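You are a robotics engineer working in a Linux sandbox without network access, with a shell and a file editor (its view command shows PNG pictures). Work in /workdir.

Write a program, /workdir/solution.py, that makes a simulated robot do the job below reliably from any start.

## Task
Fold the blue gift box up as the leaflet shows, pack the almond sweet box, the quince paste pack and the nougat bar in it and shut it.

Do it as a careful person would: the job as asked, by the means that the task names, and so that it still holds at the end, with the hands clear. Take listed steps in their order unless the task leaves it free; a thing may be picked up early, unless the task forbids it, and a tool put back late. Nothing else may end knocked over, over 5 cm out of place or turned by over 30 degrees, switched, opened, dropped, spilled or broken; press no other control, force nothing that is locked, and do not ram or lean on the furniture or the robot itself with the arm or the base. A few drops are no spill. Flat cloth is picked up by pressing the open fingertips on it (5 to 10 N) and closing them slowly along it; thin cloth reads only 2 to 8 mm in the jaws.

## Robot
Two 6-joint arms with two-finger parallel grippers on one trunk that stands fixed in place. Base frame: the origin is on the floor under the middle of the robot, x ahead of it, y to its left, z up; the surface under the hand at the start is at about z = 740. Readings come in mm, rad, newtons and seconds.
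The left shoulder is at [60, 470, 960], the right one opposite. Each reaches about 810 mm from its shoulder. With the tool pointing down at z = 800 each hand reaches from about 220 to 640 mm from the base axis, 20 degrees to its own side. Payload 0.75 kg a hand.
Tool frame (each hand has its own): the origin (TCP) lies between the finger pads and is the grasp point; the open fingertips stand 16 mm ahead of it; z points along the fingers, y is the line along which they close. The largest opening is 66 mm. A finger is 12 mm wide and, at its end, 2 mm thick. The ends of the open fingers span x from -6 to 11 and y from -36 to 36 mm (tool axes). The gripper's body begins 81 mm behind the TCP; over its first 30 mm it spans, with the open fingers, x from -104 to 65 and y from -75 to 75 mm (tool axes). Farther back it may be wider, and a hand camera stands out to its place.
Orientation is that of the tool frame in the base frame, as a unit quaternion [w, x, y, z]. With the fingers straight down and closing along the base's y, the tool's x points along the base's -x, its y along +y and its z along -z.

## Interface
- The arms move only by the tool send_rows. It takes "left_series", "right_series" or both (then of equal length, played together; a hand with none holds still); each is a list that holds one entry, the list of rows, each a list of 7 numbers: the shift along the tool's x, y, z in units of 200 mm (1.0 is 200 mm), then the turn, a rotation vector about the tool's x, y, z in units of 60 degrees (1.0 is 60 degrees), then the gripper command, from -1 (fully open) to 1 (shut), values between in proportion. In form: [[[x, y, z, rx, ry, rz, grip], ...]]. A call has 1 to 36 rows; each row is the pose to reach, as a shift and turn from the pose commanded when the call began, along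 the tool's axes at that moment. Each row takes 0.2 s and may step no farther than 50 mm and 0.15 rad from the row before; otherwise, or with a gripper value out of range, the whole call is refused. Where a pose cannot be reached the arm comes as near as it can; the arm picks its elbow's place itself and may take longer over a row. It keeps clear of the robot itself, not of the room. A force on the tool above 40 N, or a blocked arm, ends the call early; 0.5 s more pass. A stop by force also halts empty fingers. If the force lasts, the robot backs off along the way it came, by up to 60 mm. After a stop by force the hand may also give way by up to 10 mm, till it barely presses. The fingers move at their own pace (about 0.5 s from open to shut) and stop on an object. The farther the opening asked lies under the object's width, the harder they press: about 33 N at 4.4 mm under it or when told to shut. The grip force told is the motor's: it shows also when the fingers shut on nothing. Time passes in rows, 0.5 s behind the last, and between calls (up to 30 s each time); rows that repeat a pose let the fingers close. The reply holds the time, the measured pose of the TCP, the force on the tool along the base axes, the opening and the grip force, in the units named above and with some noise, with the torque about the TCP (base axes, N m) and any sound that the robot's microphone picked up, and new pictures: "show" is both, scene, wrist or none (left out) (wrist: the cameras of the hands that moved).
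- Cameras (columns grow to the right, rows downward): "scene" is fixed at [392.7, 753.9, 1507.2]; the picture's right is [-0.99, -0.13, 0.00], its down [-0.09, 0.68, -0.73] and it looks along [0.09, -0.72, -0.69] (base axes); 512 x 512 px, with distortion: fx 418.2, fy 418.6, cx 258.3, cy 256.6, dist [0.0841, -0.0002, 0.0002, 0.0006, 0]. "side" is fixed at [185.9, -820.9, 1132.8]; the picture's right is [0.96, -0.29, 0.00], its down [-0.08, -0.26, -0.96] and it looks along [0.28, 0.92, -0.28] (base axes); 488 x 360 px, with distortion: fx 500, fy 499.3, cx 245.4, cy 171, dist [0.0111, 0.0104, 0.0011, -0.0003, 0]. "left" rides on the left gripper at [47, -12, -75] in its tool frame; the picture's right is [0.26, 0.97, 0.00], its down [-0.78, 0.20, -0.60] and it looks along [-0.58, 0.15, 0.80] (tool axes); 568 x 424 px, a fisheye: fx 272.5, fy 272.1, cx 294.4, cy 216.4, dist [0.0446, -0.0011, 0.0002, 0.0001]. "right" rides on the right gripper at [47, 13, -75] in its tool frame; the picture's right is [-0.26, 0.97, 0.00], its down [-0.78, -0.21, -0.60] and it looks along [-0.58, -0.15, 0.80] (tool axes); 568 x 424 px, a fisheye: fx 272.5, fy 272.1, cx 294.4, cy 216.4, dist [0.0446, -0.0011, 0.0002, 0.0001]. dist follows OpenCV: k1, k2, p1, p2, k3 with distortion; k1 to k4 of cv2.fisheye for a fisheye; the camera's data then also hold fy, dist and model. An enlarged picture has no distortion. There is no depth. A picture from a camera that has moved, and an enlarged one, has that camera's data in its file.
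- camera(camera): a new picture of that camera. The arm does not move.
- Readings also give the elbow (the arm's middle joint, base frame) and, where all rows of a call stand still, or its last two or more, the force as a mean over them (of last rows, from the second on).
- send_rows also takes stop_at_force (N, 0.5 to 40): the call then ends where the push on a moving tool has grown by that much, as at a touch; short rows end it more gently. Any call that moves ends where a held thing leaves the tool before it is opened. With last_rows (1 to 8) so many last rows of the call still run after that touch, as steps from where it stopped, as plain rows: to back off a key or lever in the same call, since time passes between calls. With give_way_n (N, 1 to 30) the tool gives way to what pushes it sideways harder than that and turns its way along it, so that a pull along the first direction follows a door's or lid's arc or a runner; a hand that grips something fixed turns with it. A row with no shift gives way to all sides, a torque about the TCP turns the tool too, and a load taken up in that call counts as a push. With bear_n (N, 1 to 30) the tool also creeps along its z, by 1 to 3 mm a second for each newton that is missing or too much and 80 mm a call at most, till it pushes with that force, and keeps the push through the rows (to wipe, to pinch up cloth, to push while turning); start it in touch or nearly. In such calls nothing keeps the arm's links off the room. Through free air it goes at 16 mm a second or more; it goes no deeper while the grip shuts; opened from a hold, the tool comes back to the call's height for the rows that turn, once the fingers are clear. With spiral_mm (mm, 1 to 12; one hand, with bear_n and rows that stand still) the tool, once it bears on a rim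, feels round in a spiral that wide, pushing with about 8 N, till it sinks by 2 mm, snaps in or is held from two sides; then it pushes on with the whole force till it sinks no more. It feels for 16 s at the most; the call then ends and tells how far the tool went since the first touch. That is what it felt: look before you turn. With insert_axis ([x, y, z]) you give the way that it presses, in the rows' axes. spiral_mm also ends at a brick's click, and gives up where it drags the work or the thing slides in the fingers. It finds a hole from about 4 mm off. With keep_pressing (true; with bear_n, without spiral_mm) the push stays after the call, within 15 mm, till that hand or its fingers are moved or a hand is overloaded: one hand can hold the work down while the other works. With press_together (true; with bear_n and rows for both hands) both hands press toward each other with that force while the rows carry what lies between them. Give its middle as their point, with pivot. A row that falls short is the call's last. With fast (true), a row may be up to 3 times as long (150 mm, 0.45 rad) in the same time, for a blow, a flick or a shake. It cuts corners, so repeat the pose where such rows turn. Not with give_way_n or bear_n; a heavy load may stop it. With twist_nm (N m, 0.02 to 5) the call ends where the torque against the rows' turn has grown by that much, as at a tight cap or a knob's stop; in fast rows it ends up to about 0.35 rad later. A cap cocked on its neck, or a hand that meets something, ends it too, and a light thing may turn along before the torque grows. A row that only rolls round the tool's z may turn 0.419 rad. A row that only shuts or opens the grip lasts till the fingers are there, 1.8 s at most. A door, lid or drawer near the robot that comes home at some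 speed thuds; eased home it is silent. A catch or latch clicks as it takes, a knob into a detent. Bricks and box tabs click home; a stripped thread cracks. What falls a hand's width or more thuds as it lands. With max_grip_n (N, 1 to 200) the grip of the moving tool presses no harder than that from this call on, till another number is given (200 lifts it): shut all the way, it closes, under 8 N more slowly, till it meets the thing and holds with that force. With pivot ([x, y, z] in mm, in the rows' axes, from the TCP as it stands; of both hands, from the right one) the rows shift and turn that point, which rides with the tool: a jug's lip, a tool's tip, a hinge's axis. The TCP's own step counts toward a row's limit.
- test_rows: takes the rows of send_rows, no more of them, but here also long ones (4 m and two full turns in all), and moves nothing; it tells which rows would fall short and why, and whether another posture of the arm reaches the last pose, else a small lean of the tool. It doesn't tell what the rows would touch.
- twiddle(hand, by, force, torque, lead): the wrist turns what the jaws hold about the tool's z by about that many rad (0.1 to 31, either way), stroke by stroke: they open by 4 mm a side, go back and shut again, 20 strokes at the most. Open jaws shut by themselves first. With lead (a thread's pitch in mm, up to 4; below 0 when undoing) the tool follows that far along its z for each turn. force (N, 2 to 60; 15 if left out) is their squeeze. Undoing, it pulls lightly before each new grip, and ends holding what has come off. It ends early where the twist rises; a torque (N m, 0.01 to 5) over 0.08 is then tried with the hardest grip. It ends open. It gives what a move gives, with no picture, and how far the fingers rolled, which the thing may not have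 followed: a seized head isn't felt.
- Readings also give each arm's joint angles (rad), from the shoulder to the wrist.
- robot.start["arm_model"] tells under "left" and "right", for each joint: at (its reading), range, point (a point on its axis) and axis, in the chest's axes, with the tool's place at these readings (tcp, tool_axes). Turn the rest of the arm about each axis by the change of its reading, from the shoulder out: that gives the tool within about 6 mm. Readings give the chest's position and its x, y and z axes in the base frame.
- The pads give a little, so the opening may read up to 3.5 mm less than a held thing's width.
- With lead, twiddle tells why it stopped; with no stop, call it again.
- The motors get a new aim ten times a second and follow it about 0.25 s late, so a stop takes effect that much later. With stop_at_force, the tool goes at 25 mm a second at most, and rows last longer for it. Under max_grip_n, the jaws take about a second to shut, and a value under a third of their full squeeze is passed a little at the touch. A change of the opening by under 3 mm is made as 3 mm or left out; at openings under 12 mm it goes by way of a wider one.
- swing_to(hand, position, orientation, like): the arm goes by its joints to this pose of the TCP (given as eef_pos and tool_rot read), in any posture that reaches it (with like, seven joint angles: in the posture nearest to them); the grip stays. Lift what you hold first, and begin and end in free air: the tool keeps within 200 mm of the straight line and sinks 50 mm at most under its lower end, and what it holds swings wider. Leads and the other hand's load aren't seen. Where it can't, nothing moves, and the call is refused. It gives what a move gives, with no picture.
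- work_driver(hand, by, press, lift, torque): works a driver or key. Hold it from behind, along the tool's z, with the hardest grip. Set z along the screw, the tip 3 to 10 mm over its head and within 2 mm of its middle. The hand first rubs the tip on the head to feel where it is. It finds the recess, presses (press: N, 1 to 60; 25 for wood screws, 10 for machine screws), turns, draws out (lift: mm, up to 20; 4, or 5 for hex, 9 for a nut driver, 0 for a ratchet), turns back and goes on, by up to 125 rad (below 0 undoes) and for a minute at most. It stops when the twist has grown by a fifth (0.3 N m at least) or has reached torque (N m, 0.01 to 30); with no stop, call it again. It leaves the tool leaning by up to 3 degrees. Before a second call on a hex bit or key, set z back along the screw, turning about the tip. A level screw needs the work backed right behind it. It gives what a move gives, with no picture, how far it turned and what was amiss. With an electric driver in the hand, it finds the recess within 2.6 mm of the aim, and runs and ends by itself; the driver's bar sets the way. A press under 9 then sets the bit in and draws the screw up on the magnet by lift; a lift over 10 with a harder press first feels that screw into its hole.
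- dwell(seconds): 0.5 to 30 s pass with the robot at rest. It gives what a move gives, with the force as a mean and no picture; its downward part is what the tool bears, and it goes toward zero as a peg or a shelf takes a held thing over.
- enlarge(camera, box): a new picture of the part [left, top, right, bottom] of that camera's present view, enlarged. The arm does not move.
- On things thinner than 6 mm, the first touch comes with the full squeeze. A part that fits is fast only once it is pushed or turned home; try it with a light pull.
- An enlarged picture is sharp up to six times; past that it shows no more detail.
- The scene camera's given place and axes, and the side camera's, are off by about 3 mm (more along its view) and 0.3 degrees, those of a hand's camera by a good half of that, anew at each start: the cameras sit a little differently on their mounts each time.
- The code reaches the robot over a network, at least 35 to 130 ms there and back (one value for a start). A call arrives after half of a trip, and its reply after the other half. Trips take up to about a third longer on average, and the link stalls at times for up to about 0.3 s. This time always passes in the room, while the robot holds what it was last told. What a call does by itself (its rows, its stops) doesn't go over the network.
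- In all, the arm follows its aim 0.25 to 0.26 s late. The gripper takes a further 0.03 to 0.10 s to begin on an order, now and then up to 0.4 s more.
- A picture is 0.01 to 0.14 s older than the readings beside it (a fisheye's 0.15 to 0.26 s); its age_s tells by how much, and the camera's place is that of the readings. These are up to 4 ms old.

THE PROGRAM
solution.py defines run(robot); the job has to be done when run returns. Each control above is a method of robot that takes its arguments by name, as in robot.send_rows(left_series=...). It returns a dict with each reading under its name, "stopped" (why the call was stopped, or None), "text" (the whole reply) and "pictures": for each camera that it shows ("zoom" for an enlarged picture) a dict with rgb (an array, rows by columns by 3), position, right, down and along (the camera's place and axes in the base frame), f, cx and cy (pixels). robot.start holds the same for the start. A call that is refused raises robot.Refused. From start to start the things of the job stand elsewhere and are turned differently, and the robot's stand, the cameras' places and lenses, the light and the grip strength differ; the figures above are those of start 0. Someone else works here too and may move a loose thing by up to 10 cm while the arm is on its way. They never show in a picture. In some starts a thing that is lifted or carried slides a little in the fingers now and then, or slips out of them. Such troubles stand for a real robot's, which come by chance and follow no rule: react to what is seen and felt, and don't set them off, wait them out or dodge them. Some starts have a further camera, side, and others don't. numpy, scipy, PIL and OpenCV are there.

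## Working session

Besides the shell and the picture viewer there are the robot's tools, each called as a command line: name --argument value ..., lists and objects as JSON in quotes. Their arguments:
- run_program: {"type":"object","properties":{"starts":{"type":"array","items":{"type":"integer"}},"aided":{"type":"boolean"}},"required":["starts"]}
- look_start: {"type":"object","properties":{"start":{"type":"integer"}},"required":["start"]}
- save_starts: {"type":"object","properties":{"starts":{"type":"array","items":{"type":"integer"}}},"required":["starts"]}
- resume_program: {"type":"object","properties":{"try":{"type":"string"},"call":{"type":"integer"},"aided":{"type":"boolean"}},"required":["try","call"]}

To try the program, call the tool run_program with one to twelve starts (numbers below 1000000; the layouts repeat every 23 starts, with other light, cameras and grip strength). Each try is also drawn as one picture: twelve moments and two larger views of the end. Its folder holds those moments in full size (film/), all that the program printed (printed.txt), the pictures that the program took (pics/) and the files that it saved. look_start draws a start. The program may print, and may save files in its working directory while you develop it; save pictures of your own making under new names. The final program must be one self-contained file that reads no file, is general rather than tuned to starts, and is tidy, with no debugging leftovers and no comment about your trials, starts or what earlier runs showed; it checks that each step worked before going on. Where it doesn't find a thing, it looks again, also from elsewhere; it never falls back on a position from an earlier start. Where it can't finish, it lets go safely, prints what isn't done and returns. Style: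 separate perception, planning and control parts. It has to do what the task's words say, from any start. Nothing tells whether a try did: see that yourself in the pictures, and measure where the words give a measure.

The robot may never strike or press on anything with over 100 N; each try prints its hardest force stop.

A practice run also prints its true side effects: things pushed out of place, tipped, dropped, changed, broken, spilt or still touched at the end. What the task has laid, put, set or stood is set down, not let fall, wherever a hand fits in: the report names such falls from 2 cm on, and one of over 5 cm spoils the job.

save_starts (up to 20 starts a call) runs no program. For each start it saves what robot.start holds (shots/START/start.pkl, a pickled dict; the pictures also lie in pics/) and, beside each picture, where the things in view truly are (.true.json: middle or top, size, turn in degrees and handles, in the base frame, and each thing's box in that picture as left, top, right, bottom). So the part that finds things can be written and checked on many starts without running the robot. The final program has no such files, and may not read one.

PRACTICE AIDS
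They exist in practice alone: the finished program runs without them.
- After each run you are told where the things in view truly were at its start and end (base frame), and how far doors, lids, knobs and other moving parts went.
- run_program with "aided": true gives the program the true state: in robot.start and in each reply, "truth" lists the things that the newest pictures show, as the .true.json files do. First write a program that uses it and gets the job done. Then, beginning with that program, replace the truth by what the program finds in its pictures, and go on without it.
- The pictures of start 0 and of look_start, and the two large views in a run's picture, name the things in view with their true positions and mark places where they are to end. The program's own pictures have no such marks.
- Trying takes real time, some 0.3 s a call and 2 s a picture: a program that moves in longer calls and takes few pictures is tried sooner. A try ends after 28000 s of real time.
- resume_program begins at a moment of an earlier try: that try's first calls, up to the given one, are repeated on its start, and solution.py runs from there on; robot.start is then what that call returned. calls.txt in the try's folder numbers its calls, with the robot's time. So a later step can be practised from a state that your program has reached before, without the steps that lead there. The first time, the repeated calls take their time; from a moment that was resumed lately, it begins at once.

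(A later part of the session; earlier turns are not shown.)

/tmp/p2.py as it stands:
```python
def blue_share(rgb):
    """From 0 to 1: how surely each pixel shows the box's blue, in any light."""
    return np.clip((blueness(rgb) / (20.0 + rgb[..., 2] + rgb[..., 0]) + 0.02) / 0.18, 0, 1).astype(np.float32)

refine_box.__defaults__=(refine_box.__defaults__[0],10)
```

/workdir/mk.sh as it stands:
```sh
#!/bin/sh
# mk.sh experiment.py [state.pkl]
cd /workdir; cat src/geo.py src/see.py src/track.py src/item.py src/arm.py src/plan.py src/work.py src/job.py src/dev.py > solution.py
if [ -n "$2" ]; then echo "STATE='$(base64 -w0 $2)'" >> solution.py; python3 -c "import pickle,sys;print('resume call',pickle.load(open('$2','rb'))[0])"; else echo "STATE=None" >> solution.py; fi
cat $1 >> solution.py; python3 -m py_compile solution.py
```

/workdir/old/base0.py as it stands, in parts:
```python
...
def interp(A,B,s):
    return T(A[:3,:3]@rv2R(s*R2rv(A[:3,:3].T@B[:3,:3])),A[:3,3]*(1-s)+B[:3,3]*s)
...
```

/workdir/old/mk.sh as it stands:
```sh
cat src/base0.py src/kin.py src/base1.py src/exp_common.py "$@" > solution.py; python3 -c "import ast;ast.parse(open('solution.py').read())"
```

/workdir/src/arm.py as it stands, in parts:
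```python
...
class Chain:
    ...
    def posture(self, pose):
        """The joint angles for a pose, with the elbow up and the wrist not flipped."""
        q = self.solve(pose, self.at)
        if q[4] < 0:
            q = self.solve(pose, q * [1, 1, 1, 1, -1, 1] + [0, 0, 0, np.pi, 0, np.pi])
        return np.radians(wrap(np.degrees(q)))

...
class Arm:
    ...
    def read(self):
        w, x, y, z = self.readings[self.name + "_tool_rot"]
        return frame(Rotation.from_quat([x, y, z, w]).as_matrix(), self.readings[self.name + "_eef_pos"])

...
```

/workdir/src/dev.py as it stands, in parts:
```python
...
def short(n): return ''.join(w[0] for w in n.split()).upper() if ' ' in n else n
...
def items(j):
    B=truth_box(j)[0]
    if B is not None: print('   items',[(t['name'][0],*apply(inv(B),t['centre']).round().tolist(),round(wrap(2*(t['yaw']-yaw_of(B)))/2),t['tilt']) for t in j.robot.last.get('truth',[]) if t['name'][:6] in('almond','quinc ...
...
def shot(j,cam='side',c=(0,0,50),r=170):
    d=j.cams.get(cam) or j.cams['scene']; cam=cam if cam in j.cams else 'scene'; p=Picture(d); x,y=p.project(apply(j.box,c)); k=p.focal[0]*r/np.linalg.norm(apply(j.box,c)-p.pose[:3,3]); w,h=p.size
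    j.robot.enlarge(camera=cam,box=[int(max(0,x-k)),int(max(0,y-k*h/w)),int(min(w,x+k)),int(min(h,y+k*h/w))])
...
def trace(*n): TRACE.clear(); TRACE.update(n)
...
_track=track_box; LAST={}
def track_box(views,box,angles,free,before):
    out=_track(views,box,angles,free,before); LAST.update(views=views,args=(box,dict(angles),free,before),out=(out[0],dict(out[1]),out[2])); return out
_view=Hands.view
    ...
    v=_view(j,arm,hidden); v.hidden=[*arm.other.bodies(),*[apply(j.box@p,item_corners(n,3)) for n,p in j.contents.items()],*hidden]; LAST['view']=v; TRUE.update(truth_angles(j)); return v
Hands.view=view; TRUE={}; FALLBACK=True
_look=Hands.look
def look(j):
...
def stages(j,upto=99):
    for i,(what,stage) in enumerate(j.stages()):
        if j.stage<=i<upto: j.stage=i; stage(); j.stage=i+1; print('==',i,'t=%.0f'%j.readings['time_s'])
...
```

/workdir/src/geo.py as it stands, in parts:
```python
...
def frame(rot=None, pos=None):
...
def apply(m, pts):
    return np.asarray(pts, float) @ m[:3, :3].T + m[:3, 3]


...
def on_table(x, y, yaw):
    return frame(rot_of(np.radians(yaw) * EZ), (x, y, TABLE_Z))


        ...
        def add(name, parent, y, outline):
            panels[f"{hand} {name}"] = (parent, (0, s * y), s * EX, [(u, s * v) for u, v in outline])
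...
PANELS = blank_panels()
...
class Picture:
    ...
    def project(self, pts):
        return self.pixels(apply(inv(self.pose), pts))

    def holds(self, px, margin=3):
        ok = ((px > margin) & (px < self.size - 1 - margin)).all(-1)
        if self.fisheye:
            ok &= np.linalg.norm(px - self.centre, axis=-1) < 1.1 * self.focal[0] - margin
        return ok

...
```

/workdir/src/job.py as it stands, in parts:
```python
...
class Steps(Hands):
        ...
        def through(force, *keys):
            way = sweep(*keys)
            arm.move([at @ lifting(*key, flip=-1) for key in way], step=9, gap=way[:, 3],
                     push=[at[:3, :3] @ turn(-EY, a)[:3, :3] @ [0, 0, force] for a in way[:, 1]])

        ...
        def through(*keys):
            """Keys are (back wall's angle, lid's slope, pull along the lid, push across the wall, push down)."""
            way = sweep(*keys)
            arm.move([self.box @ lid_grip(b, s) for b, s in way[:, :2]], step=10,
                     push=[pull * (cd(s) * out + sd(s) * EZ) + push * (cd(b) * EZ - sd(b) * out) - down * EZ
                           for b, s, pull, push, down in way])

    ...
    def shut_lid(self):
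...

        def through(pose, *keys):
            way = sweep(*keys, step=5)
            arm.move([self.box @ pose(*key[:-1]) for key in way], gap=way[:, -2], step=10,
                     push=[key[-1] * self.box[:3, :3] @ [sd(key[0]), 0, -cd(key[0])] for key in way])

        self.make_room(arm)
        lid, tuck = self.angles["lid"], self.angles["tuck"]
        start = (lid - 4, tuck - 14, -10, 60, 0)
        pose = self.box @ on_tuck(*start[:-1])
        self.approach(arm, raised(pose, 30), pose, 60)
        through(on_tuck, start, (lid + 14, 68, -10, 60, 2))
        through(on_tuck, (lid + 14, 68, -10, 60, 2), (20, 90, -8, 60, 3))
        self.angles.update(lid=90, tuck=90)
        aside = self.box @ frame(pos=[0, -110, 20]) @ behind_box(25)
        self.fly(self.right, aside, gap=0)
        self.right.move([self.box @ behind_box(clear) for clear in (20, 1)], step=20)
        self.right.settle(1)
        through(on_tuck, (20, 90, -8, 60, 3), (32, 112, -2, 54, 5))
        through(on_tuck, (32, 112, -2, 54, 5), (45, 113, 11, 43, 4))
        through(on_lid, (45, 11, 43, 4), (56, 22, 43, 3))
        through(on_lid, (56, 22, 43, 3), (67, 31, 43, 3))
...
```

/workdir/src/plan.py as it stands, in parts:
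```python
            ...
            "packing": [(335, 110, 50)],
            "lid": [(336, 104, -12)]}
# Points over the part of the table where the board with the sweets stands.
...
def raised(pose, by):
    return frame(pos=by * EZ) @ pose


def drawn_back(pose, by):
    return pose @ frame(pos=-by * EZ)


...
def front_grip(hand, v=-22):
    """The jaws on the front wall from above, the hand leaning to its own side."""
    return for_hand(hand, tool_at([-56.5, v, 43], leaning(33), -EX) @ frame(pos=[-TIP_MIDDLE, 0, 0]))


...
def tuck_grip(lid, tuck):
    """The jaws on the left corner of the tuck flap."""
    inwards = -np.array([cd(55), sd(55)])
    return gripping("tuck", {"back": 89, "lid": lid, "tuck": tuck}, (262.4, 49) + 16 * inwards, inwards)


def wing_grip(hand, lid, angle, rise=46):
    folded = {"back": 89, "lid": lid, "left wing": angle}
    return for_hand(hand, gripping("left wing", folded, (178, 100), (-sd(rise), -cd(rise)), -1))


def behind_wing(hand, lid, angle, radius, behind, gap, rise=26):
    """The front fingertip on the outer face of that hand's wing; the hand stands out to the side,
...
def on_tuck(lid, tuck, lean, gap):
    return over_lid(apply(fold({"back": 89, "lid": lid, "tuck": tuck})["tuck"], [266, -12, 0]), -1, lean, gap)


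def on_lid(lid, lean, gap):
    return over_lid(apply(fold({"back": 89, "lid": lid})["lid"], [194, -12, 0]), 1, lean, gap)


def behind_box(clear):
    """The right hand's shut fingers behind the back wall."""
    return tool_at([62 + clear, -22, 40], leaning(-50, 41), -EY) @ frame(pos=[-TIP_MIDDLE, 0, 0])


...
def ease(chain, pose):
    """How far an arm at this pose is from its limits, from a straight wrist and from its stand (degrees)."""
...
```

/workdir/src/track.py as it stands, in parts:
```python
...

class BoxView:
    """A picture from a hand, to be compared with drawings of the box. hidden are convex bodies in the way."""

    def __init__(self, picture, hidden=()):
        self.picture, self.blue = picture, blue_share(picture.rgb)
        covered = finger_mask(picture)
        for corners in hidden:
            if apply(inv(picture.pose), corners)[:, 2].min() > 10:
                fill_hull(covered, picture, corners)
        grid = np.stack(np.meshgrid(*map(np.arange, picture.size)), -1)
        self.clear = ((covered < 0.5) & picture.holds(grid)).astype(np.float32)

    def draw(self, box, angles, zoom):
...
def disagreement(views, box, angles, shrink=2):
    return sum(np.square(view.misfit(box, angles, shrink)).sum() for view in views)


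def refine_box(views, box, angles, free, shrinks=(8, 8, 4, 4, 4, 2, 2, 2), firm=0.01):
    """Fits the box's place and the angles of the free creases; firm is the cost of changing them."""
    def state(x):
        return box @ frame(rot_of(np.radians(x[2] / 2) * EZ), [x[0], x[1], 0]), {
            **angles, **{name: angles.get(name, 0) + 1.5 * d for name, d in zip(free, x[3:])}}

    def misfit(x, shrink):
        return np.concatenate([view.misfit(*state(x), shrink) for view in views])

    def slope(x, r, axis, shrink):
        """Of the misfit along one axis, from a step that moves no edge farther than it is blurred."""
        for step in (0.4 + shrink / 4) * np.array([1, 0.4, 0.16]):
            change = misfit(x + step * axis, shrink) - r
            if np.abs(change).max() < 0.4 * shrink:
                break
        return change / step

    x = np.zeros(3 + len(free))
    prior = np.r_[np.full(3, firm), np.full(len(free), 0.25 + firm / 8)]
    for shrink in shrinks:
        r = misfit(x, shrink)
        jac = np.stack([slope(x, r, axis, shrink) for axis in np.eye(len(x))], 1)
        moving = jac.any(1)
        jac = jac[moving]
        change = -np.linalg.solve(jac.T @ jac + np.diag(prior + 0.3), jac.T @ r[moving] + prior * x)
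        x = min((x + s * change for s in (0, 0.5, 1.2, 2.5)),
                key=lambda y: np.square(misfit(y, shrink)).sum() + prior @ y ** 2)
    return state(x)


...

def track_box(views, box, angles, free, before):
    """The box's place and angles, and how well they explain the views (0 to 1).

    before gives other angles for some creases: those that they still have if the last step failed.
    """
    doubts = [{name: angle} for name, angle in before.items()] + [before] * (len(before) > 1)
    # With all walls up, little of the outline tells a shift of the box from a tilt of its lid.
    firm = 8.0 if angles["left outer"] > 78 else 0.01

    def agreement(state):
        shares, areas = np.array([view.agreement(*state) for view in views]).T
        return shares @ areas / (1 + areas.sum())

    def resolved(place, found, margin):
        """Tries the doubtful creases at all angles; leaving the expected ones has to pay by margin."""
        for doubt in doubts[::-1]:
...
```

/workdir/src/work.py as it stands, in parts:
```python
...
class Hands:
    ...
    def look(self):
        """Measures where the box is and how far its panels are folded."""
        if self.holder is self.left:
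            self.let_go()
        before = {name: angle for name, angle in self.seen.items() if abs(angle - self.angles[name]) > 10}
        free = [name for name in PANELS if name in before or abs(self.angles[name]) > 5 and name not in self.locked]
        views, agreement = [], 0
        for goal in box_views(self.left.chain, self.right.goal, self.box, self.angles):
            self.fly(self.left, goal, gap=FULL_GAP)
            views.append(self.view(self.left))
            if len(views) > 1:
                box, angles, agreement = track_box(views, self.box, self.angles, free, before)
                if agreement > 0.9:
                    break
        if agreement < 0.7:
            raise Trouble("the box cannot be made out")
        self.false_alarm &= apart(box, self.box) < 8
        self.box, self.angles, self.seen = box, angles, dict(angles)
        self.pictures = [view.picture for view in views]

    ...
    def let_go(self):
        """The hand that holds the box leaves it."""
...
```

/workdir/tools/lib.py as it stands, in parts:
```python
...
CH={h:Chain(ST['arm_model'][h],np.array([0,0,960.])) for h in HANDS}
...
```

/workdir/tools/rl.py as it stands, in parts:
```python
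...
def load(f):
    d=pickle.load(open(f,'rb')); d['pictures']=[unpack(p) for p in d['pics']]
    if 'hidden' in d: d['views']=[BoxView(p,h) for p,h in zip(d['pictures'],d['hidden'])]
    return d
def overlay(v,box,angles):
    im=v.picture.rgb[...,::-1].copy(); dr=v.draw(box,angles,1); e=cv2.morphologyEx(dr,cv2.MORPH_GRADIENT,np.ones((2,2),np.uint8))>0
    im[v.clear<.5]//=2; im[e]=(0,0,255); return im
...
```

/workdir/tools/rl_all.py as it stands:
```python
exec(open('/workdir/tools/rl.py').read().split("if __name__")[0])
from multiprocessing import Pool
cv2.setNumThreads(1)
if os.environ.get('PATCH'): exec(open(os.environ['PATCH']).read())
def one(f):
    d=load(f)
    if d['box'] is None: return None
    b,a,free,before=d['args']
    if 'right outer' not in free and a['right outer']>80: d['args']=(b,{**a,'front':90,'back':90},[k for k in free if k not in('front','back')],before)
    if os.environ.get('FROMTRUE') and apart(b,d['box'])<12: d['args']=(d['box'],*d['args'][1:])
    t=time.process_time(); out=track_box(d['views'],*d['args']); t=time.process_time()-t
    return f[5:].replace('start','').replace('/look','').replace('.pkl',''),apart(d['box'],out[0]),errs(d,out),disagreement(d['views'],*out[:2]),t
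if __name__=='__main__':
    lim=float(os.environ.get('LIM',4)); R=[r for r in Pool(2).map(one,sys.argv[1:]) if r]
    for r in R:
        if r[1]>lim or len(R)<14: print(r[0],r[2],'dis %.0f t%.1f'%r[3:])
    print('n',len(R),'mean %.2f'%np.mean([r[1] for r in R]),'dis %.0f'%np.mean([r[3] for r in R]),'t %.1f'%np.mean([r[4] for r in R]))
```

View /workdir/view/m.png

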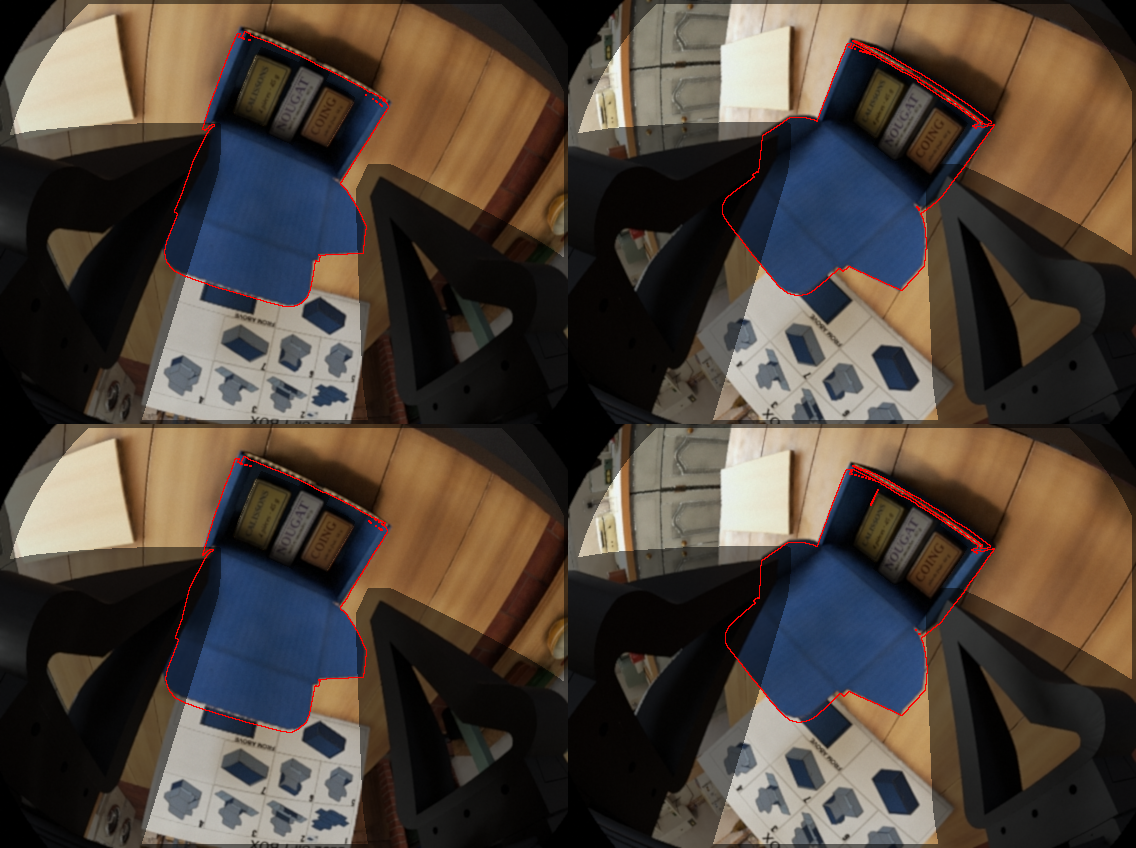

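```bash
cd /workdir && cat > /tmp/a.py <<'E'
__name__='m'
exec(open('/workdir/tools/rl.py').read())
import sys
for f in sys.argv[1:]:
    d=load(f); b,a,_=d['out']; before=d['args'][3]
    if not before: continue
    V=d['views']; d0=disagreement(V,b,a)
    print(f[5:].replace('start','').replace('/look','')[:-4],len(V),{short(k):int(np.mean([disagreement(V,b,{**a,k:a[k]+s}) for s in(-12,12)])-d0) for k in before})
E
python3 /tmp/a.py runs/062_start{2,14}/look_*.pkl runs/067_start2/look_*.pkl
```

```text
062_2_0103 2 {'LI': 271}
062_2_0122 2 {'RI': 346}
062_2_0174 2 {'front': 359}
062_2_0192 2 {'tuck': 51}
062_2_0214 2 {'front': 1317, 'LFE': 331, 'RFE': 0}
062_2_0259 2 {'back': 7277, 'lid': 4405, 'LBE': 206, 'RBE': 8}
062_2_0298 2 {'RBE': 31}
062_2_0314 2 {'RFE': 133}
062_2_0326 2 {'RO': 176}
062_2_0340 2 {'RO': 498, 'RR': 308}
062_2_0354 2 {'RO': 141, 'RR': 167, 'RI': 153}
062_2_0366 2 {'RO': 125, 'RR': 148, 'RI': 125}
062_2_0378 2 {'RO': 147, 'RR': 167, 'RI': 147}
062_2_0390 2 {'RO': 139, 'RR': 165, 'RI': 144}
062_14_0104 2 {'LI': 289}
062_14_0121 2 {'RI': 273}
062_14_0173 2 {'front': 430}
062_14_0191 2 {'tuck': 80}
062_14_0213 2 {'front': 1393, 'LFE': 335, 'RFE': 0}
062_14_0259 2 {'back': 7606, 'lid': 4762, 'LBE': 260, 'RBE': 28}
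062_14_0297 2 {'RBE': 37}
062_14_0313 2 {'RFE': 130}
062_14_0325 2 {'RO': 73}
062_14_0339 2 {'RO': 469, 'RR': 288}
062_14_0353 2 {'RO': 140, 'RR': 183, 'RI': 159}
062_14_0365 2 {'RO': 124, 'RR': 166, 'RI': 151}
062_14_0377 2 {'RO': 120, 'RR': 146, 'RI': 130}
062_14_0389 2 {'RO': 124, 'RR': 152, 'RI': 133}
067_2_0353 2 {'RO': 324, 'RR': 16, 'RI': 16}
067_2_0401 2 {'LBE': 131}
067_2_0417 2 {'LFE': 150}
067_2_0429 2 {'LO': 739}
067_2_0442 2 {'LO': 1048, 'LR': 454}
067_2_0485 2 {'LO': 647, 'LR': 121, 'LI': 122}
067_2_0676 2 {'RW': 108}
067_2_0701 2 {'LW': 515}
```

```bash
cd /workdir && sed -i 's/TRUE={}; FALLBACK=True/TRUE={}; FALLBACK=False/' src/dev.py && cat > x/g3.py <<'E'
def experiment(j):
    for k in('front','back'): j.locked.add(k); j.angles[k]=j.seen[k]=90
    j.angles.update(lid=-28,tuck=10); j.seen.update(lid=-28,tuck=10)
    j.look(); trace('fold_tuck','through','shut_lid'); stages(j); shot(j,'scene',r=120); shot(j,'side',r=120)
E
sh mk.sh x/g3.py runs/067_start2/state_0701.pkl
```

```text
resume call 701
```

resume_program --try "067_start2" --call 701 --aided true

```text
start 2: the program ran to its end; ended at 1670 s after 57 calls; force stops 0; side effects: none; picture: runs/069_start2/film.png
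truly, at the start (base frame, mm): blue gift box middle [387.0, 148.0, 741.0], turned -126.0 degrees; almond sweet box middle [348.0, -175.0, 761.0], turned 18.0 degrees; blue gift box inside top [390.0, 146.0, 743.0], turned -126.0 degrees; quince paste pack middle [371.0, -259.0, 761.0], turned 9.0 degrees; nougat bar middle [392.0, -336.0, 762.0], turned 19.0 degrees; sweets board middle [370.0, -254.0, 746.0], turned 15.0 degrees; blue gift box right lid wing middle [471.0, -35.0, 741.0], turned to 0.0 degrees (shut 90.0, open 0.0); blue gift box right back ear middle [393.0, 8.0, 741.0], turned to 0.0 degrees (shut 90.0, open 0.0); blue gift box right front ear middle [252.0, 109.0, 741.0], turned to -0.0 degrees (shut 90.0, open 0.0); blue gift box right inner wall middle [277.0, -6.0, 741.0], turned to 0.0 degrees (shut 90.0, open 0.0); blue gift box right outer wall middle [317.0, 50.0, 741.0], turned to -0.0 degrees (shut 90.0, open 0.0); blue gift box right wall top middle [297.0, 22.0, 741.0], turned to 0.0 degrees (shut 90.0, open 0.0); blue gift box front wall middle [315.0, 199.0, 741.0], turned to 0.0 degrees (shut 90.0, open 0.0); blue gift box back wall middle [458.0, 97.0, 741.0], turned to -0.0 degrees (shut 90.0, open 0.0); blue gift box lid middle [529.0, 47.0, 741.0], turned to -0.0 degrees (shut 90.0, open 0.0); blue gift box tuck flap middle [596.0, -1.0, 741.0], turned to -0.0 degrees (shut 90.0, open 0.0)
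truly, at the end (base frame, mm): blue gift box middle [340.0, 102.0, 741.0], turned -102.0 degrees; almond sweet box middle [338.0, 57.0, 752.0], turned 169.0 degrees; blue gift box inside top [344.0, 101.0, 743.0], turned -102.0 degrees; quince paste pack middle [352.0, 146.0, 752.0], turned 169.0 degrees; nougat bar middle [346.0, 103.0, 753.0], turned 168.0 degrees; blue gift box tuck flap middle [442.0, 81.0, 924.0], turned to 51.5 degrees (shut 90.0, open 0.0); blue gift box left lid wing middle [421.0, 168.0, 864.0], turned to 79.8 degrees (shut 90.0, open 0.0); blue gift box lid middle [423.0, 85.0, 851.0], turned to -31.5 degrees (shut 90.0, open 0.0); blue gift box right lid wing middle [389.0, 16.0, 864.0], turned to 96.5 degrees (shut 90.0, open 0.0); blue gift box left wall top middle [357.0, 185.0, 804.0], turned to 92.5 degrees (shut 90.0, open 0.0); blue gift box left inner wall middle [356.0, 182.0, 773.0], turned to 86.8 degrees (shut 90.0, open 0.0); blue gift box left outer wall middle [358.0, 189.0, 773.0], turned to 89.6 degrees (shut 90.0, open 0.0); blue gift box back wall middle [395.0, 91.0, 773.0], turned to 89.9 degrees (shut 90.0, open 0.0); blue gift box right wall top middle [323.0, 19.0, 805.0], turned to 89.8 degrees (shut 90.0, open 0.0); blue gift box front wall middle [285.0, 113.0, 773.0], turned to 90.7 degrees (shut 90.0, open 0.0); blue gift box right inner wall middle [323.0, 22.0, 774.0], turned to 89.5 degrees (shut 90.0, open 0.0)
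truly, parts that move: blue gift box right lid wing turns from 90 (shut) to 0 (open) degrees: 0 at the start, 0 to 96.5 on the way, 96.5 at the end; blue gift box right back ear turns from 90 (shut) to 0 (open) degrees: 0 at the start, 0 to 0 on the way, 0 at the end; blue gift box right front ear turns from 90 (shut) to 0 (open) degrees: -0 at the start, -0 to -0 on the way, -0 at the end; blue gift box right inner wall turns from 90 (shut) to 0 (open) degrees: 0 at the start, 0 to 89.5 on the way, 89.5 at the end; blue gift box right outer wall turns from 90 (shut) to 0 (open) degrees: -0 at the start, -0 to 89.6 on the way, 89.6 at the end; blue gift box right wall top turns from 90 (shut) to 0 (open) degrees: 0 at the start, 0 to 90.1 on the way, 89.8 at the end; blue gift box front wall turns from 90 (shut) to 0 (open) degrees: 0 at the start, 0 to 90.8 on the way, 90.7 at the end; blue gift box back wall turns from 90 (shut) to 0 (open) degrees: -0 at the start, -0 to 90.7 on the way, 89.9 at the end
#707 339,108,-10 0.93  e(2 -1 0) lid=-26
#711 fold_tuck:5 l [ 80.   36.4 169.6] F [1 0 2] g2 dB [-2  1 -1]  LW=44 tuck=104
#712 fold_tuck:6 l [ 90.1  37.1 184.5] F [-5  1  0] g2 dB [-2  1 -1]  tuck=54
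#720 341,108,-10 0.94  e(3 -2 1) 
#723 through:2 l [ 88.4  83.5 127.8] F [ 5  1 -3] g64 dB [-3  2 -1]  LW=85
#724 through:2 l [ 80.1  55.9 130.3] F [-3  2 -2] g50 dB [-3  2 -1]  LW=120 lid=-35 tuck=52
#725 through:2 l [ 80.1  40.  129.8] F [ 7  0 -4] g18 dB [-3  2 -1]  LW=159 lid=-27
#727 through:2 l [ 74.3  97.6 131.7] F [-6 -1  2] g64 dB [-4  1 -1]  LW=80 lid=-33
#734 348,106,-11 0.91  e(12 -1 1) lid=-33(+8)
== 6 t=1618
   glance 0.83 27054
#758 341,100,-11 0.91x3  e(2 -1 0) RW=96
TROUBLE the left arm does not reach where it has to go
```

```bash
cd /workdir; python3 tools/rl.py runs/069_start2/look_0734.pkl
```

```text
args [340.5 107.7 -10. ] {'front': 90, 'back': 90, 'lid': -25, 'tuck': 52, 'LFE': 90, 'LBE': 90, 'LO': 90, 'LR': 93, 'LI': 87, 'LW': 88, 'RFE': 90, 'RBE': 90, 'RO': 90, 'RR': 90, 'RI': 89, 'RW': 94} {'left wing': np.float64(44.43467824062865)}
true [336.4 109.9 -11.3] {'front': 90, 'LFE': 90, 'LI': 87, 'LR': 93, 'LO': 90, 'RI': 89, 'RR': 90, 'back': 90, 'RO': 90, 'lid': -33, 'LW': 80}
3.5445306301116943
e(12 -1 1) 0.909 lid+8 dis 7807.7656 true 7748.377
from truth e(13 -1 1) 0.000 lid+5 7819.026
```

View /workdir/view/m.png

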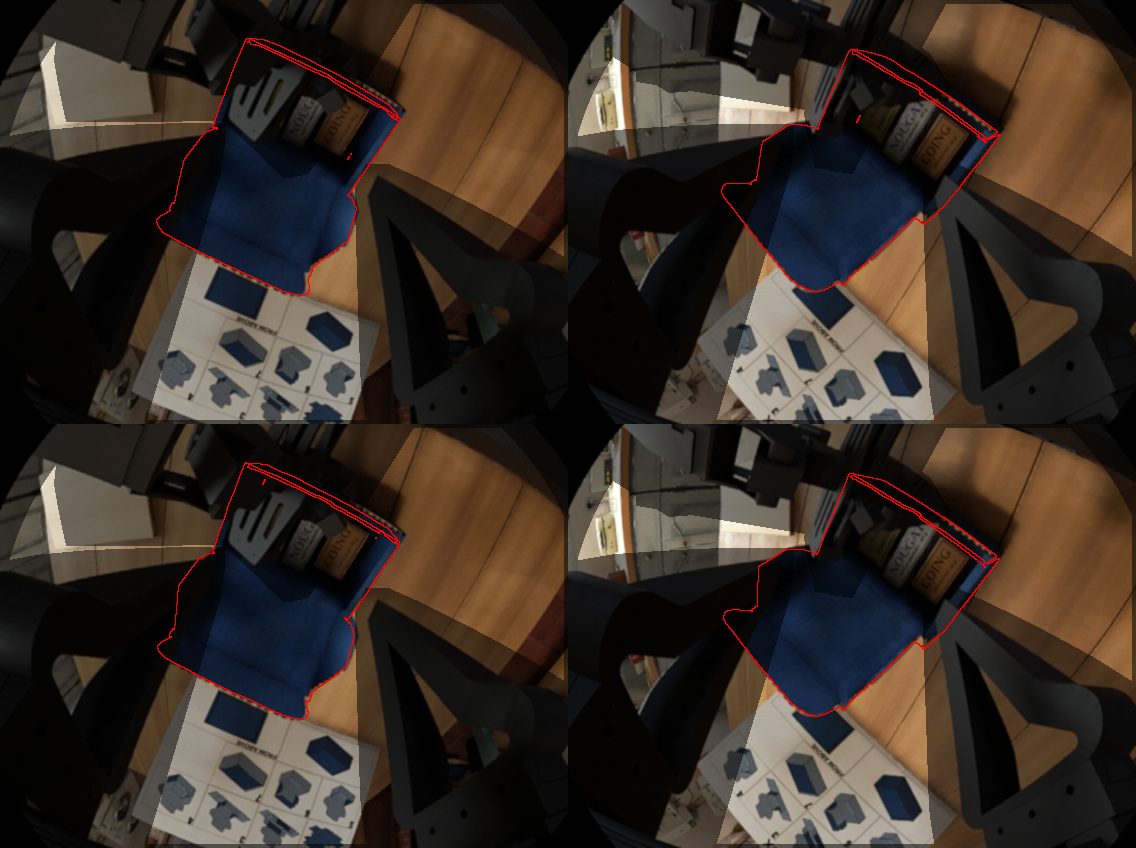

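```bash
cd /workdir && python3 - <<'E'
s=open('src/track.py').read()
s=s.replace('''        self.clear = ((covered < 0.5) & picture.holds(grid)).astype(np.float32)
''','''        light = cv2.GaussianBlur(picture.rgb.max(-1).astype(np.float32), (5, 5), 1)
        self.clear = ((covered < 0.5) & picture.holds(grid)) * np.clip((light - DARK[0]) / DARK[1], 0, 1)
''').replace("class BoxView:","DARK = (8, 12)\n\n\nclass BoxView:")
open('src/track.py','w').write(s)
E
G="runs/067_start2/look_0{485,513,623,642,676,701,729,755}.pkl runs/068_start2/look_0707.pkl runs/069_start2/look_07{20,34,58}.pkl";G=$(eval echo $G); for d in 8,12 15,15; do echo "DARK=($d)">/tmp/p2.py; PATCH=/tmp/p2.py FROMTRUE=1 python3 tools/rl_all.py $G; done
cat > /tmp/a.py <<'E'
import sys
__name__='m'
exec(open('/workdir/tools/rl.py').read())
rows=[]
for f in sys.argv[1:]:
    d=load(f); A={**d['args'][1],**{k:v for k,v in d['true'].items() if k in PANELS}}
    r=[]
    for v in d['views'][:2]:
        px=v.picture.project(apply(d['box'],[0,0,40])).astype(int); x,y=max(0,px[0]-120),max(0,px[1]-100)
        im=overlay(v,d['box'],A); im=np.where((im==(0,0,255)).all(-1)[...,None],im,(255*(v.picture.rgb[...,::-1]/255)**.5).astype(np.uint8))
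        b=np.dstack([v.blue*255,v.blue*255*v.clear,v.clear*128]).astype(np.uint8)
        r+=[im[y:y+200,x:x+240],b[y:y+200,x:x+240]]
    rows.append(np.hstack(r))
cv2.imwrite('view/m.png',cv2.resize(np.vstack(rows),None,fx=1.6,fy=1.6,interpolation=cv2.INTER_CUBIC))
E
cp /tmp/a.py tools/blue.py; python3 tools/blue.py runs/069_start2/look_07{34,58}.pkl
```

```text
067_2_0485 e(2 1 1) 0.974  dis 5360 t2.5
067_2_0513 e(2 0 0) 0.971  dis 6684 t0.9
067_2_0623 e(3 0 -0) 0.957  dis 6881 t2.4
067_2_0642 e(2 0 1) 0.934  dis 6409 t2.2
067_2_0676 e(7 -1 2) 0.904 tuck-6 dis 7329 t4.4
067_2_0701 e(2 -1 1) 0.942  dis 6217 t3.4
067_2_0729 e(1 -1 1) 0.940  dis 7216 t2.4
067_2_0755 e(2 -0 1) 0.937  dis 7245 t2.5
068_2_0707 e(1 -1 0) 0.945  dis 7117 t3.0
069_2_0720 e(2 -1 1) 0.961  dis 7189 t2.7
069_2_0734 e(3 -1 1) 0.936  dis 7114 t3.2
069_2_0758 e(2 -0 1) 0.941  dis 8510 t4.4
n 12 mean 3.25 dis 6939 t 2.8
067_2_0485 e(3 1 1) 0.972  dis 5369 t2.3
067_2_0513 e(2 0 0) 0.970  dis 6669 t0.9
067_2_0623 e(3 0 -0) 0.958  dis 6836 t2.3
067_2_0642 e(2 0 1) 0.937  dis 6292 t2.4
067_2_0676 e(7 -1 2) 0.905 tuck-12 RW-5 dis 7252 t2.9
067_2_0701 e(1 -1 1) 0.943  dis 6153 t2.9
067_2_0729 e(1 -1 1) 0.942  dis 7169 t2.4
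067_2_0755 e(1 -0 1) 0.936  dis 7181 t2.6
068_2_0707 e(1 -1 0) 0.944  dis 7057 t2.6
069_2_0720 e(2 -1 1) 0.962  dis 7086 t3.4
069_2_0734 e(3 -1 1) 0.938  dis 7039 t3.2
069_2_0758 e(2 -0 0) 0.943  dis 8320 t4.1
n 12 mean 3.17 dis 6868 t 2.7
```

View /workdir/view/m.png

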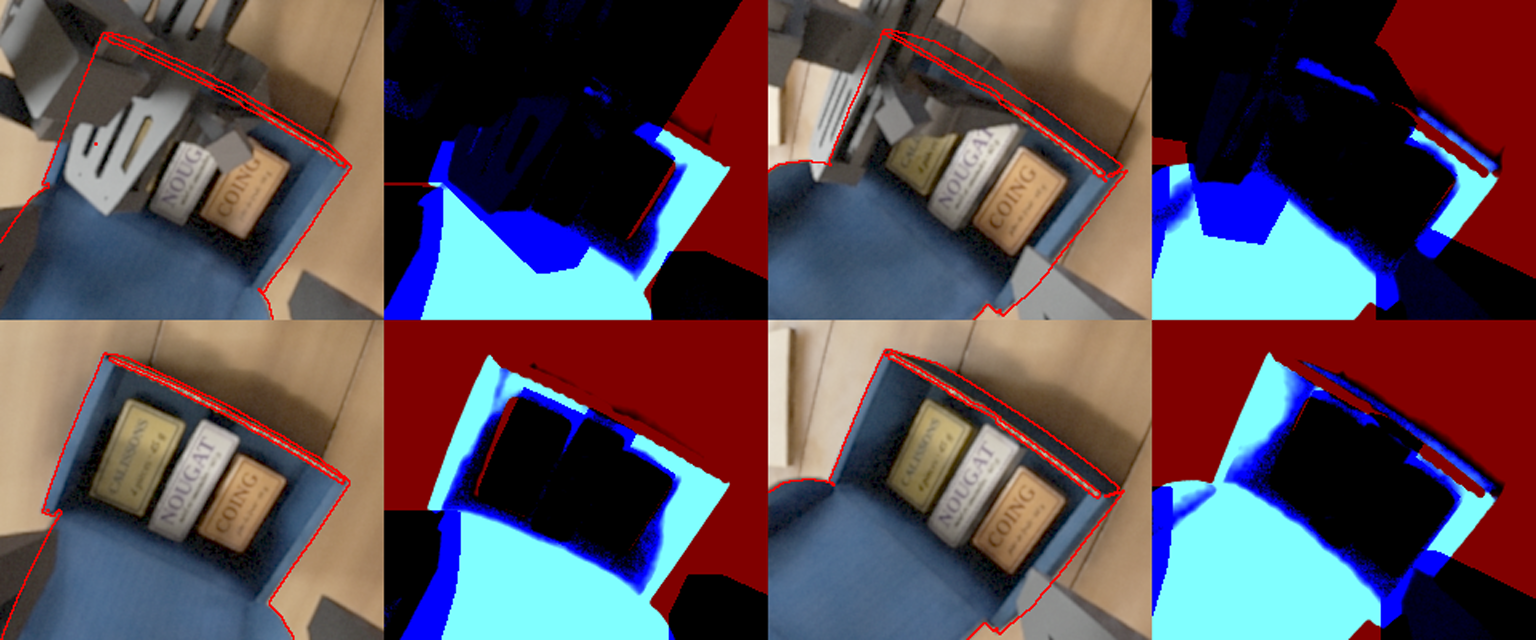

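```bash
cd /workdir && python3 - <<'E'
s=open('src/track.py').read()
s=s.replace("np.clip((light - DARK[0]) / DARK[1], 0, 1)","np.clip((light - 10) / 14, 0, 1)").replace("DARK = (8, 12)\n\n\n","")
s=s.replace("def track_box(views, box, angles, free, before):","def track_box(views, box, angles, free, before, held=False):")
s=s.replace('firm = 8.0 if angles["left outer"] > 78 else 0.01','firm = 0.01 if angles["left outer"] < 78 else 60 if held else 12')
s=s.replace("np.full(len(free), 0.25 + firm / 8)","np.full(len(free), 0.25 + min(firm, 1))")
s=s.replace('''    before gives other angles for some creases: those that they still have if the last step failed.
''','''    before gives other angles for some creases: those that they still have if the last step failed.
    held says that a hand has kept the box in its place.
''')
open('src/track.py','w').write(s)
s=open('src/work.py').read()
s=s.replace('''        if self.holder is self.left:
            self.let_go()
        before''','''        held = self.holder is not None
        if self.holder is self.left:
            self.let_go()
        before''').replace("self.angles, free, before)","self.angles, free, before, held)")
open('src/work.py','w').write(s)
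s=open('src/dev.py').read()
s=s.replace("def track_box(views,box,angles,free,before):\n    out=_track(views,box,angles,free,before); LAST.update(views=views,args=(box,dict(angles),free,before)","def track_box(views,box,angles,free,before,held):\n    out=_track(views,box,angles,free,before,held); LAST.update(views=views,args=(box,dict(angles),free,before,held)")
open('src/dev.py','w').write(s)
s=open('tools/rl_all.py').read()
s=s.replace("b,a,free,before=d['args']","b,a,free,before,*h=d['args']").replace("not in('front','back')],before)","not in('front','back')],before,*h)")
open('tools/rl_all.py','w').write(s)
E
cat > /tmp/a.py <<'E'
exec(open('/workdir/tools/lib.py').read())
L,R=CH['left'],CH['right']
print(np.degrees(L.range).T)
def show(n,c,p):
    q=c.posture(p); print(f'{n:16s}',np.degrees(q).round(),'ease %.0f'%ease(c,p),p[:3,3].round())
B=on_table(341,100,-11)
for lid in(-33,-22):
  for lean in(-10,0,10,20):
    p=B@on_tuck(lid-4,38,lean,60); show(f'tuck {lid} {lean}',L,raised(p,30)); show('',L,p)
for k in[(-10,68,-10,60),(20,90,-8,60),(32,112,-2,54),(45,113,11,43)]: show('on_tuck',L,B@on_tuck(*k))
for k in[(45,11,43),(56,22,43),(67,31,43),(69,22,66),(93,12,66)]: show('on_lid',L,B@on_lid(*k))
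show('behind',R,B@frame(pos=[0,-110,20])@behind_box(25)); show('behind',R,B@behind_box(1))
for h,c in CH.items():
    show('front '+h,c,B@front_grip(h)); show('front up',c,raised(B@front_grip(h),50))
    for k in[(-30,0),(-16,96)]: show('winggrip',c,B@wing_grip(h,*k))
    show('winggrip back',c,drawn_back(B@wing_grip(h,-22,52),55))
    for k in[(-28,24,36,0,60),(-25,90,34,0,66),(-21,161,42,0,18)]: show('behind wing',c,B@behind_wing(h,*k))
    show('behind wing b',c,drawn_back(B@behind_wing(h,-28,24,36,0,60),40))
for k in[(-30,10),(-22,104)]: show('tuck grip',L,B@tuck_grip(*k))
show('tuck grip b',L,drawn_back(B@tuck_grip(-30,10),45))
E
python3 /tmp/a.py
```

```text
[[-175. -104.    2. -175. -105. -175.]
 [ 175.   70.  178.  175.  126.  175.]]
tuck -33 -10     [ 35.  62.  10.  25. 107. -56.] ease -90 [496.  61. 968.]
                 [ 35.  73.   9.  25. 112. -54.] ease -90 [496.  61. 938.]
tuck -33 0       [ 40.  65.   9.  12. 110. -57.] ease -90 [493.  59. 974.]
                 [ 40.  54.  26.  12.  93. -60.] ease 16 [493.  59. 944.]
tuck -33 10      [ 45.  52.  24.  -4.  95. -57.] ease 18 [489.  57. 979.]
                 [ 45.  48.  36.  -4.  86. -56.] ease 22 [489.  57. 949.]
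tuck -33 20      [ 48.  40.  47. -12.  77. -52.] ease 30 [485.  57. 983.]
                 [ 48.  40.  53. -13.  72. -51.] ease 30 [485.  57. 953.]
tuck -22 -10     [ 36.  53.  23.  25. 101. -57.] ease 17 [471.  66. 979.]
                 [ 36.  50.  35.  24.  94. -61.] ease 20 [471.  66. 949.]
tuck -22 0       [ 41.  46.  34.  11.  93. -59.] ease 24 [469.  64. 985.]
                 [ 41.  44.  42.  11.  87. -60.] ease 26 [469.  64. 955.]
tuck -22 10      [ 47.  42.  39.  -4.  89. -55.] ease 28 [465.  62. 990.]
                 [ 47.  41.  47.  -4.  82. -54.] ease 29 [465.  62. 960.]
tuck -22 20      [ 50.  34.  55. -13.  76. -50.] ease 36 [461.  62. 994.]
                 [ 50.  34.  60. -13.  70. -48.] ease 36 [461.  62. 964.]
on_tuck          [ 39.  36.  62.  24.  81. -64.] ease 34 [419.  76. 944.]
on_tuck          [ 43.  25.  87.  25.  65. -67.] ease 45 [358.  88. 910.]
on_tuck          [ 48.  24.  92.  16.  58. -61.] ease 44 [345.  89. 887.]
on_tuck          [ 59.  23.  96.  -9.  53. -37.] ease 27 [322.  89. 871.]
on_lid           [ 59.  23.  96.  -9.  53. -37.] ease 26 [322.  89. 871.]
on_lid           [ 64.  21. 105. -26.  43. -19.] ease 12 [311.  91. 855.]
on_lid           [ 68.  22. 112. -45.  38.   2.] ease -7 [303.  93. 839.]
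on_lid           [ 66.  22. 109. -29.  40. -14.] ease 2 [292.  95. 837.]
on_lid           [ 63.  26. 105. -14.  43. -28.] ease 8 [287.  96. 813.]
behind           [  32.   48.   82.   66.   64. -160.] ease 15 [405. -58. 811.]
behind           [  42.   63.   56.   64.   61. -144.] ease 7 [402.  55. 791.]
front left       [ 47.  25. 119.  62.  30.  72.] ease 16 [283. 100. 795.]
front up         [ 47.  18. 118.  51.  35.  85.] ease 19 [283. 100. 845.]
winggrip         [ 18.  45.  73.  47.  88. -84.] ease 25 [454. 189. 866.]
winggrip         [ 50.  17. 107. -31.  41.  66.] ease 27 [403. 164. 882.]
winggrip back    [ 27.   9. 110.  30.  44. -35.] ease 30 [413. 209. 929.]
behind wing      [ 12.  47.  81.  65.  86. -97.] ease 23 [471. 201. 863.]
behind wing      [  16.   42.   88.   67.   81. -101.] ease 28 [447. 173. 873.]
behind wing      [  21.   40.   91.   71.   75. -104.] ease 30 [430. 135. 877.]
behind wing b    [  8.  47.  78.  62.  90. -96.] ease 23 [487. 235. 878.]
front right      [ 67.  49.  70.  14.  29. 158.] ease 12 [288. 122. 795.]
front up         [ 67.  44.  69.  12.  34. 160.] ease 12 [288. 122. 845.]
winggrip         [ 36.  41.  81.  63.  57. -66.] ease 29 [413. -25. 866.]
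winggrip         [ 66.  51.  47. -27.  81.  87.] ease 19 [374.  18. 882.]
winggrip back    [56. 21. 91. -3. 39. 37.] ease 25 [367. -28. 929.]
behind wing      [  33.   39.   97.   95.   53. -100.] ease 31 [424. -43. 863.]
behind wing      [  38.   38.   95.   97.   48. -100.] ease 32 [411.  -8. 873.]
behind wing      [ 43.  41.  88.  97.  42. -98.] ease 28 [410.  34. 877.]
behind wing b    [  29.   35.  102.   92.   56. -100.] ease 35 [426. -80. 878.]
tuck grip        [22. 41. 70. 59. 81. 95.] ease 29 [473. 126. 928.]
tuck grip        [ 28.  27. 127. 138.  65. -66.] ease 37 [420. 136. 911.]
tuck grip b      [17. 40. 68. 57. 87. 96.] ease 30 [490. 160. 952.]
```

```bash
cd /workdir && python3 - <<'E'
s=open('src/job.py').read()
s=s.replace('''        start = (lid - 4, tuck - 14, -10, 60, 0)
''','''        lean = np.interp(lid, [-34, -18], [12, -10])
        start, bent = (lid - 4, tuck - 14, lean, 60, 0), (max(lid + 14, -14), 68, -10, 60, 2)
''').replace('''        through(on_tuck, start, (lid + 14, 68, -10, 60, 2))
        through(on_tuck, (lid + 14, 68, -10, 60, 2), (20, 90, -8, 60, 3))
''','''        through(on_tuck, start, bent)
        through(on_tuck, bent, (20, 90, -8, 60, 3))
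''')
open('src/job.py','w').write(s)
s=open('src/plan.py').read()
s=s.replace('"lid": [(336, 104, -12)]','"lid": [(340, 104, -12)]')
open('src/plan.py','w').write(s)
E
sh mk.sh x/g3.py runs/067_start2/state_0701.pkl
```

```text
resume call 701
```

resume_program --try "067_start2" --call 701 --aided true

```text
start 2: the program ran to its end; ended at 1878 s after 136 calls; force stops 0; side effects: none; picture: runs/070_start2/film.png
truly, at the start (base frame, mm): blue gift box middle [387.0, 148.0, 741.0], turned -126.0 degrees; almond sweet box middle [348.0, -175.0, 761.0], turned 18.0 degrees; blue gift box inside top [390.0, 146.0, 743.0], turned -126.0 degrees; quince paste pack middle [371.0, -259.0, 761.0], turned 9.0 degrees; nougat bar middle [392.0, -336.0, 762.0], turned 19.0 degrees; sweets board middle [370.0, -254.0, 746.0], turned 15.0 degrees; blue gift box right lid wing middle [471.0, -35.0, 741.0], turned to 0.0 degrees (shut 90.0, open 0.0); blue gift box right back ear middle [393.0, 8.0, 741.0], turned to 0.0 degrees (shut 90.0, open 0.0); blue gift box right front ear middle [252.0, 109.0, 741.0], turned to -0.0 degrees (shut 90.0, open 0.0); blue gift box right inner wall middle [277.0, -6.0, 741.0], turned to 0.0 degrees (shut 90.0, open 0.0); blue gift box right outer wall middle [317.0, 50.0, 741.0], turned to -0.0 degrees (shut 90.0, open 0.0); blue gift box right wall top middle [297.0, 22.0, 741.0], turned to 0.0 degrees (shut 90.0, open 0.0); blue gift box front wall middle [315.0, 199.0, 741.0], turned to 0.0 degrees (shut 90.0, open 0.0); blue gift box back wall middle [458.0, 97.0, 741.0], turned to -0.0 degrees (shut 90.0, open 0.0); blue gift box lid middle [529.0, 47.0, 741.0], turned to -0.0 degrees (shut 90.0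, open 0.0); blue gift box tuck flap middle [596.0, -1.0, 741.0], turned to -0.0 degrees (shut 90.0, open 0.0)
truly, at the end (base frame, mm): blue gift box middle [402.0, 104.0, 741.0], turned -93.0 degrees; almond sweet box middle [404.0, 57.0, 752.0], turned 178.0 degrees; quince paste pack middle [407.0, 149.0, 752.0], turned 176.0 degrees; nougat bar middle [406.0, 105.0, 753.0], turned 177.0 degrees; blue gift box tuck flap middle [341.0, 107.0, 861.0], turned to 49.0 degrees (shut 90.0, open 0.0); blue gift box left lid wing middle [403.0, 177.0, 818.0], turned to 99.4 degrees (shut 90.0, open 0.0); blue gift box left wall top middle [406.0, 189.0, 804.0], turned to 91.8 degrees (shut 90.0, open 0.0); blue gift box lid middle [413.0, 103.0, 836.0], turned to 54.4 degrees (shut 90.0, open 0.0); blue gift box left inner wall middle [406.0, 185.0, 773.0], turned to 87.5 degrees (shut 90.0, open 0.0); blue gift box left outer wall middle [407.0, 192.0, 773.0], turned to 89.6 degrees (shut 90.0, open 0.0); blue gift box front wall middle [345.0, 107.0, 773.0], turned to 90.6 degrees (shut 90.0, open 0.0); blue gift box right lid wing middle [395.0, 29.0, 817.0], turned to 96.2 degrees (shut 90.0, open 0.0); blue gift box back wall middle [458.0, 100.0, 773.0], turned to 90.5 degrees (shut 90.0, open 0.0); blue gift box right wall top middle [397.0, 19.0, 805.0], turned to 89.4 degrees (shut 90.0, open 0.0); blue gift box right outer wall middle [396.0, 15.0, 773.0], turned to 89.6 degrees (shut 90.0, open 0.0); sweets board middle [370.0, -254.0, 746.0], turned 15.0 degrees
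truly, parts that move: blue gift box right lid wing turns from 90 (shut) to 0 (open) degrees: 0 at the start, 0 to 96.5 on the way, 96.2 at the end; blue gift box right back ear turns from 90 (shut) to 0 (open) degrees: 0 at the start, 0 to 0 on the way, 0 at the end; blue gift box right front ear turns from 90 (shut) to 0 (open) degrees: -0 at the start, -0 to -0 on the way, -0 at the end; blue gift box right inner wall turns from 90 (shut) to 0 (open) degrees: 0 at the start, 0 to 90 on the way, 90 at the end; blue gift box right outer wall turns from 90 (shut) to 0 (open) degrees: -0 at the start, -0 to 89.6 on the way, 89.6 at the end; blue gift box right wall top turns from 90 (shut) to 0 (open) degrees: 0 at the start, 0 to 90.1 on the way, 89.4 at the end; blue gift box front wall turns from 90 (shut) to 0 (open) degrees: 0 at the start, 0 to 91.2 on the way, 90.6 at the end; blue gift box back wall turns from 90 (shut) to 0 (open) degrees: -0 at the start, -0 to 91.2 on the way, 90.5 at the end
#707 338,109,-11 0.94  e(1 -1 0) lid=-26
#714 fold_tuck:5 l [ 72.1  30.2 179. ] F [-13   7  20] g2 dB [14 -4 -2]  back=84 LW=50 lid=0 tuck=83
#715 fold_tuck:6 l [ 94.3  32.8 186.9] F [-3 -3  5] g2 dB [15 -3 -1]  back=90 LW=52 lid=-15 tuck=44
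#729 343,105,-12 0.91x4  e(-8 -1 -0) 
#733 through:2 l [ 85.9  83.6 127.8] F [ 7  1 -4] g64 dB [7 0 0]  LW=84 lid=-13
#734 through:2 l [ 76.2  55.1 130.2] F [-1  2 -3] g50 dB [7 0 0]  LW=123 lid=-22
#735 through:2 l [ 76.9  40.7 130.7] F [ 7  1 -3] g18 dB [7 0 0]  LW=159 lid=-16
#737 through:2 l [ 71.2  97.1 134.1] F [-6  0  2] g64 dB [7 0 0]  LW=75 lid=-19
#744 346,104,-12 0.93  e(-3 -0 0) 
#747 through:2 l [ 85.4  79.8 127.5] F [ 5  0 -4] g66 dB [3 0 0]  LW=92
#748 through:2 l [ 80.5  56.4 130.4] F [ 1  1 -2] g50 dB [3 0 0]  LW=131
#749 through:2 l [ 78.8  38.5 130.1] F [ 7  1 -3] g12 dB [3 0 0]  LW=167
#751 through:2 l [ 72.4  99.9 133. ] F [-6 -1  2] g64 dB [3 0 0]  LW=100
#758 347,103,-13 0.94  e(-2 -1 -0) 
== 6 t=1691
   glance 0.81 9132
#767 through:2 l [ 73.5 -13.9 189.4] F [10 -4  3] g60 dB [-2  0  1]  lid=-1 RW=96 tuck=47
#768 through:2 l [ 15.1 -15.2 157.9] F [ 3 -2  5] g61 dB [-2  0  1]  lid=28 tuck=75
#771 shut_lid:23 r [ 60.  -23.1  41.4] F [ 7  9 -4] g0 dB [-1  0  1]  
#774 through:2 l [  2.  -14.6 129.8] F [ 0 -3  4] g54 dB [7 1 0]  lid=44 tuck=99
#775 through:2 l [-14.3 -15.1 116. ] F [ 0 -3  4] g43 dB [7 1 0]  lid=55 tuck=96
#776 through:2 l [-23.5 -15.3 100.5] F [ 1 -4  0] g43 dB [8 1 0]  lid=66 tuck=93
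#777 through:2 l [-28.3 -16.   85.7] F [-4  1  4] g43 dB [9 0 0]  lid=75 tuck=87
#778 through:2 l [-40.3 -15.8  81.3] F [-2  3  0] g66 dB [10  1 -1]  back=91 lid=70 tuck=66
#779 through:2 l [-46.6 -17.2  62.8] F [-6  6  9] g66 dB [ 9  0 -1]  lid=86 tuck=45
#780 shut_lid:31 l [-46.5 -17.   62.3] F [-7  5 17] g66 dB [ 9  0 -1]  tuck=36
#781 shut_lid:32 r [  88.1 -131.8   62.4] F [ 4  5 -4] g0 dB [ 9  0 -1]  
#783 shut_lid:34 l [-47.2 -14.8 105.8] F [ 0  0 -4] g66 dB [ 9  0 -1]  lid=63 tuck=44
#792 355,101,-14 0.95  e(-2 -1 0) lid=54 tuck=49
   glance 0.61 43630
Trying to fold the panel 'lid': the box seems to have been moved
#807 368,101,-11 0.93  e(-1 -1 -0) 
   glance 0.60 44776
Trying to fold the panel 'lid': the box seems to have been moved
#822 383,101,-8 0.92  e(-1 -0 -1) 
   glance 0.59 44936
Trying to fold the panel 'lid': the box seems to have been moved
#837 399,101,-4 0.92  e(-1 -1 -1) 
TROUBLE could not fold the panel 'lid'
```

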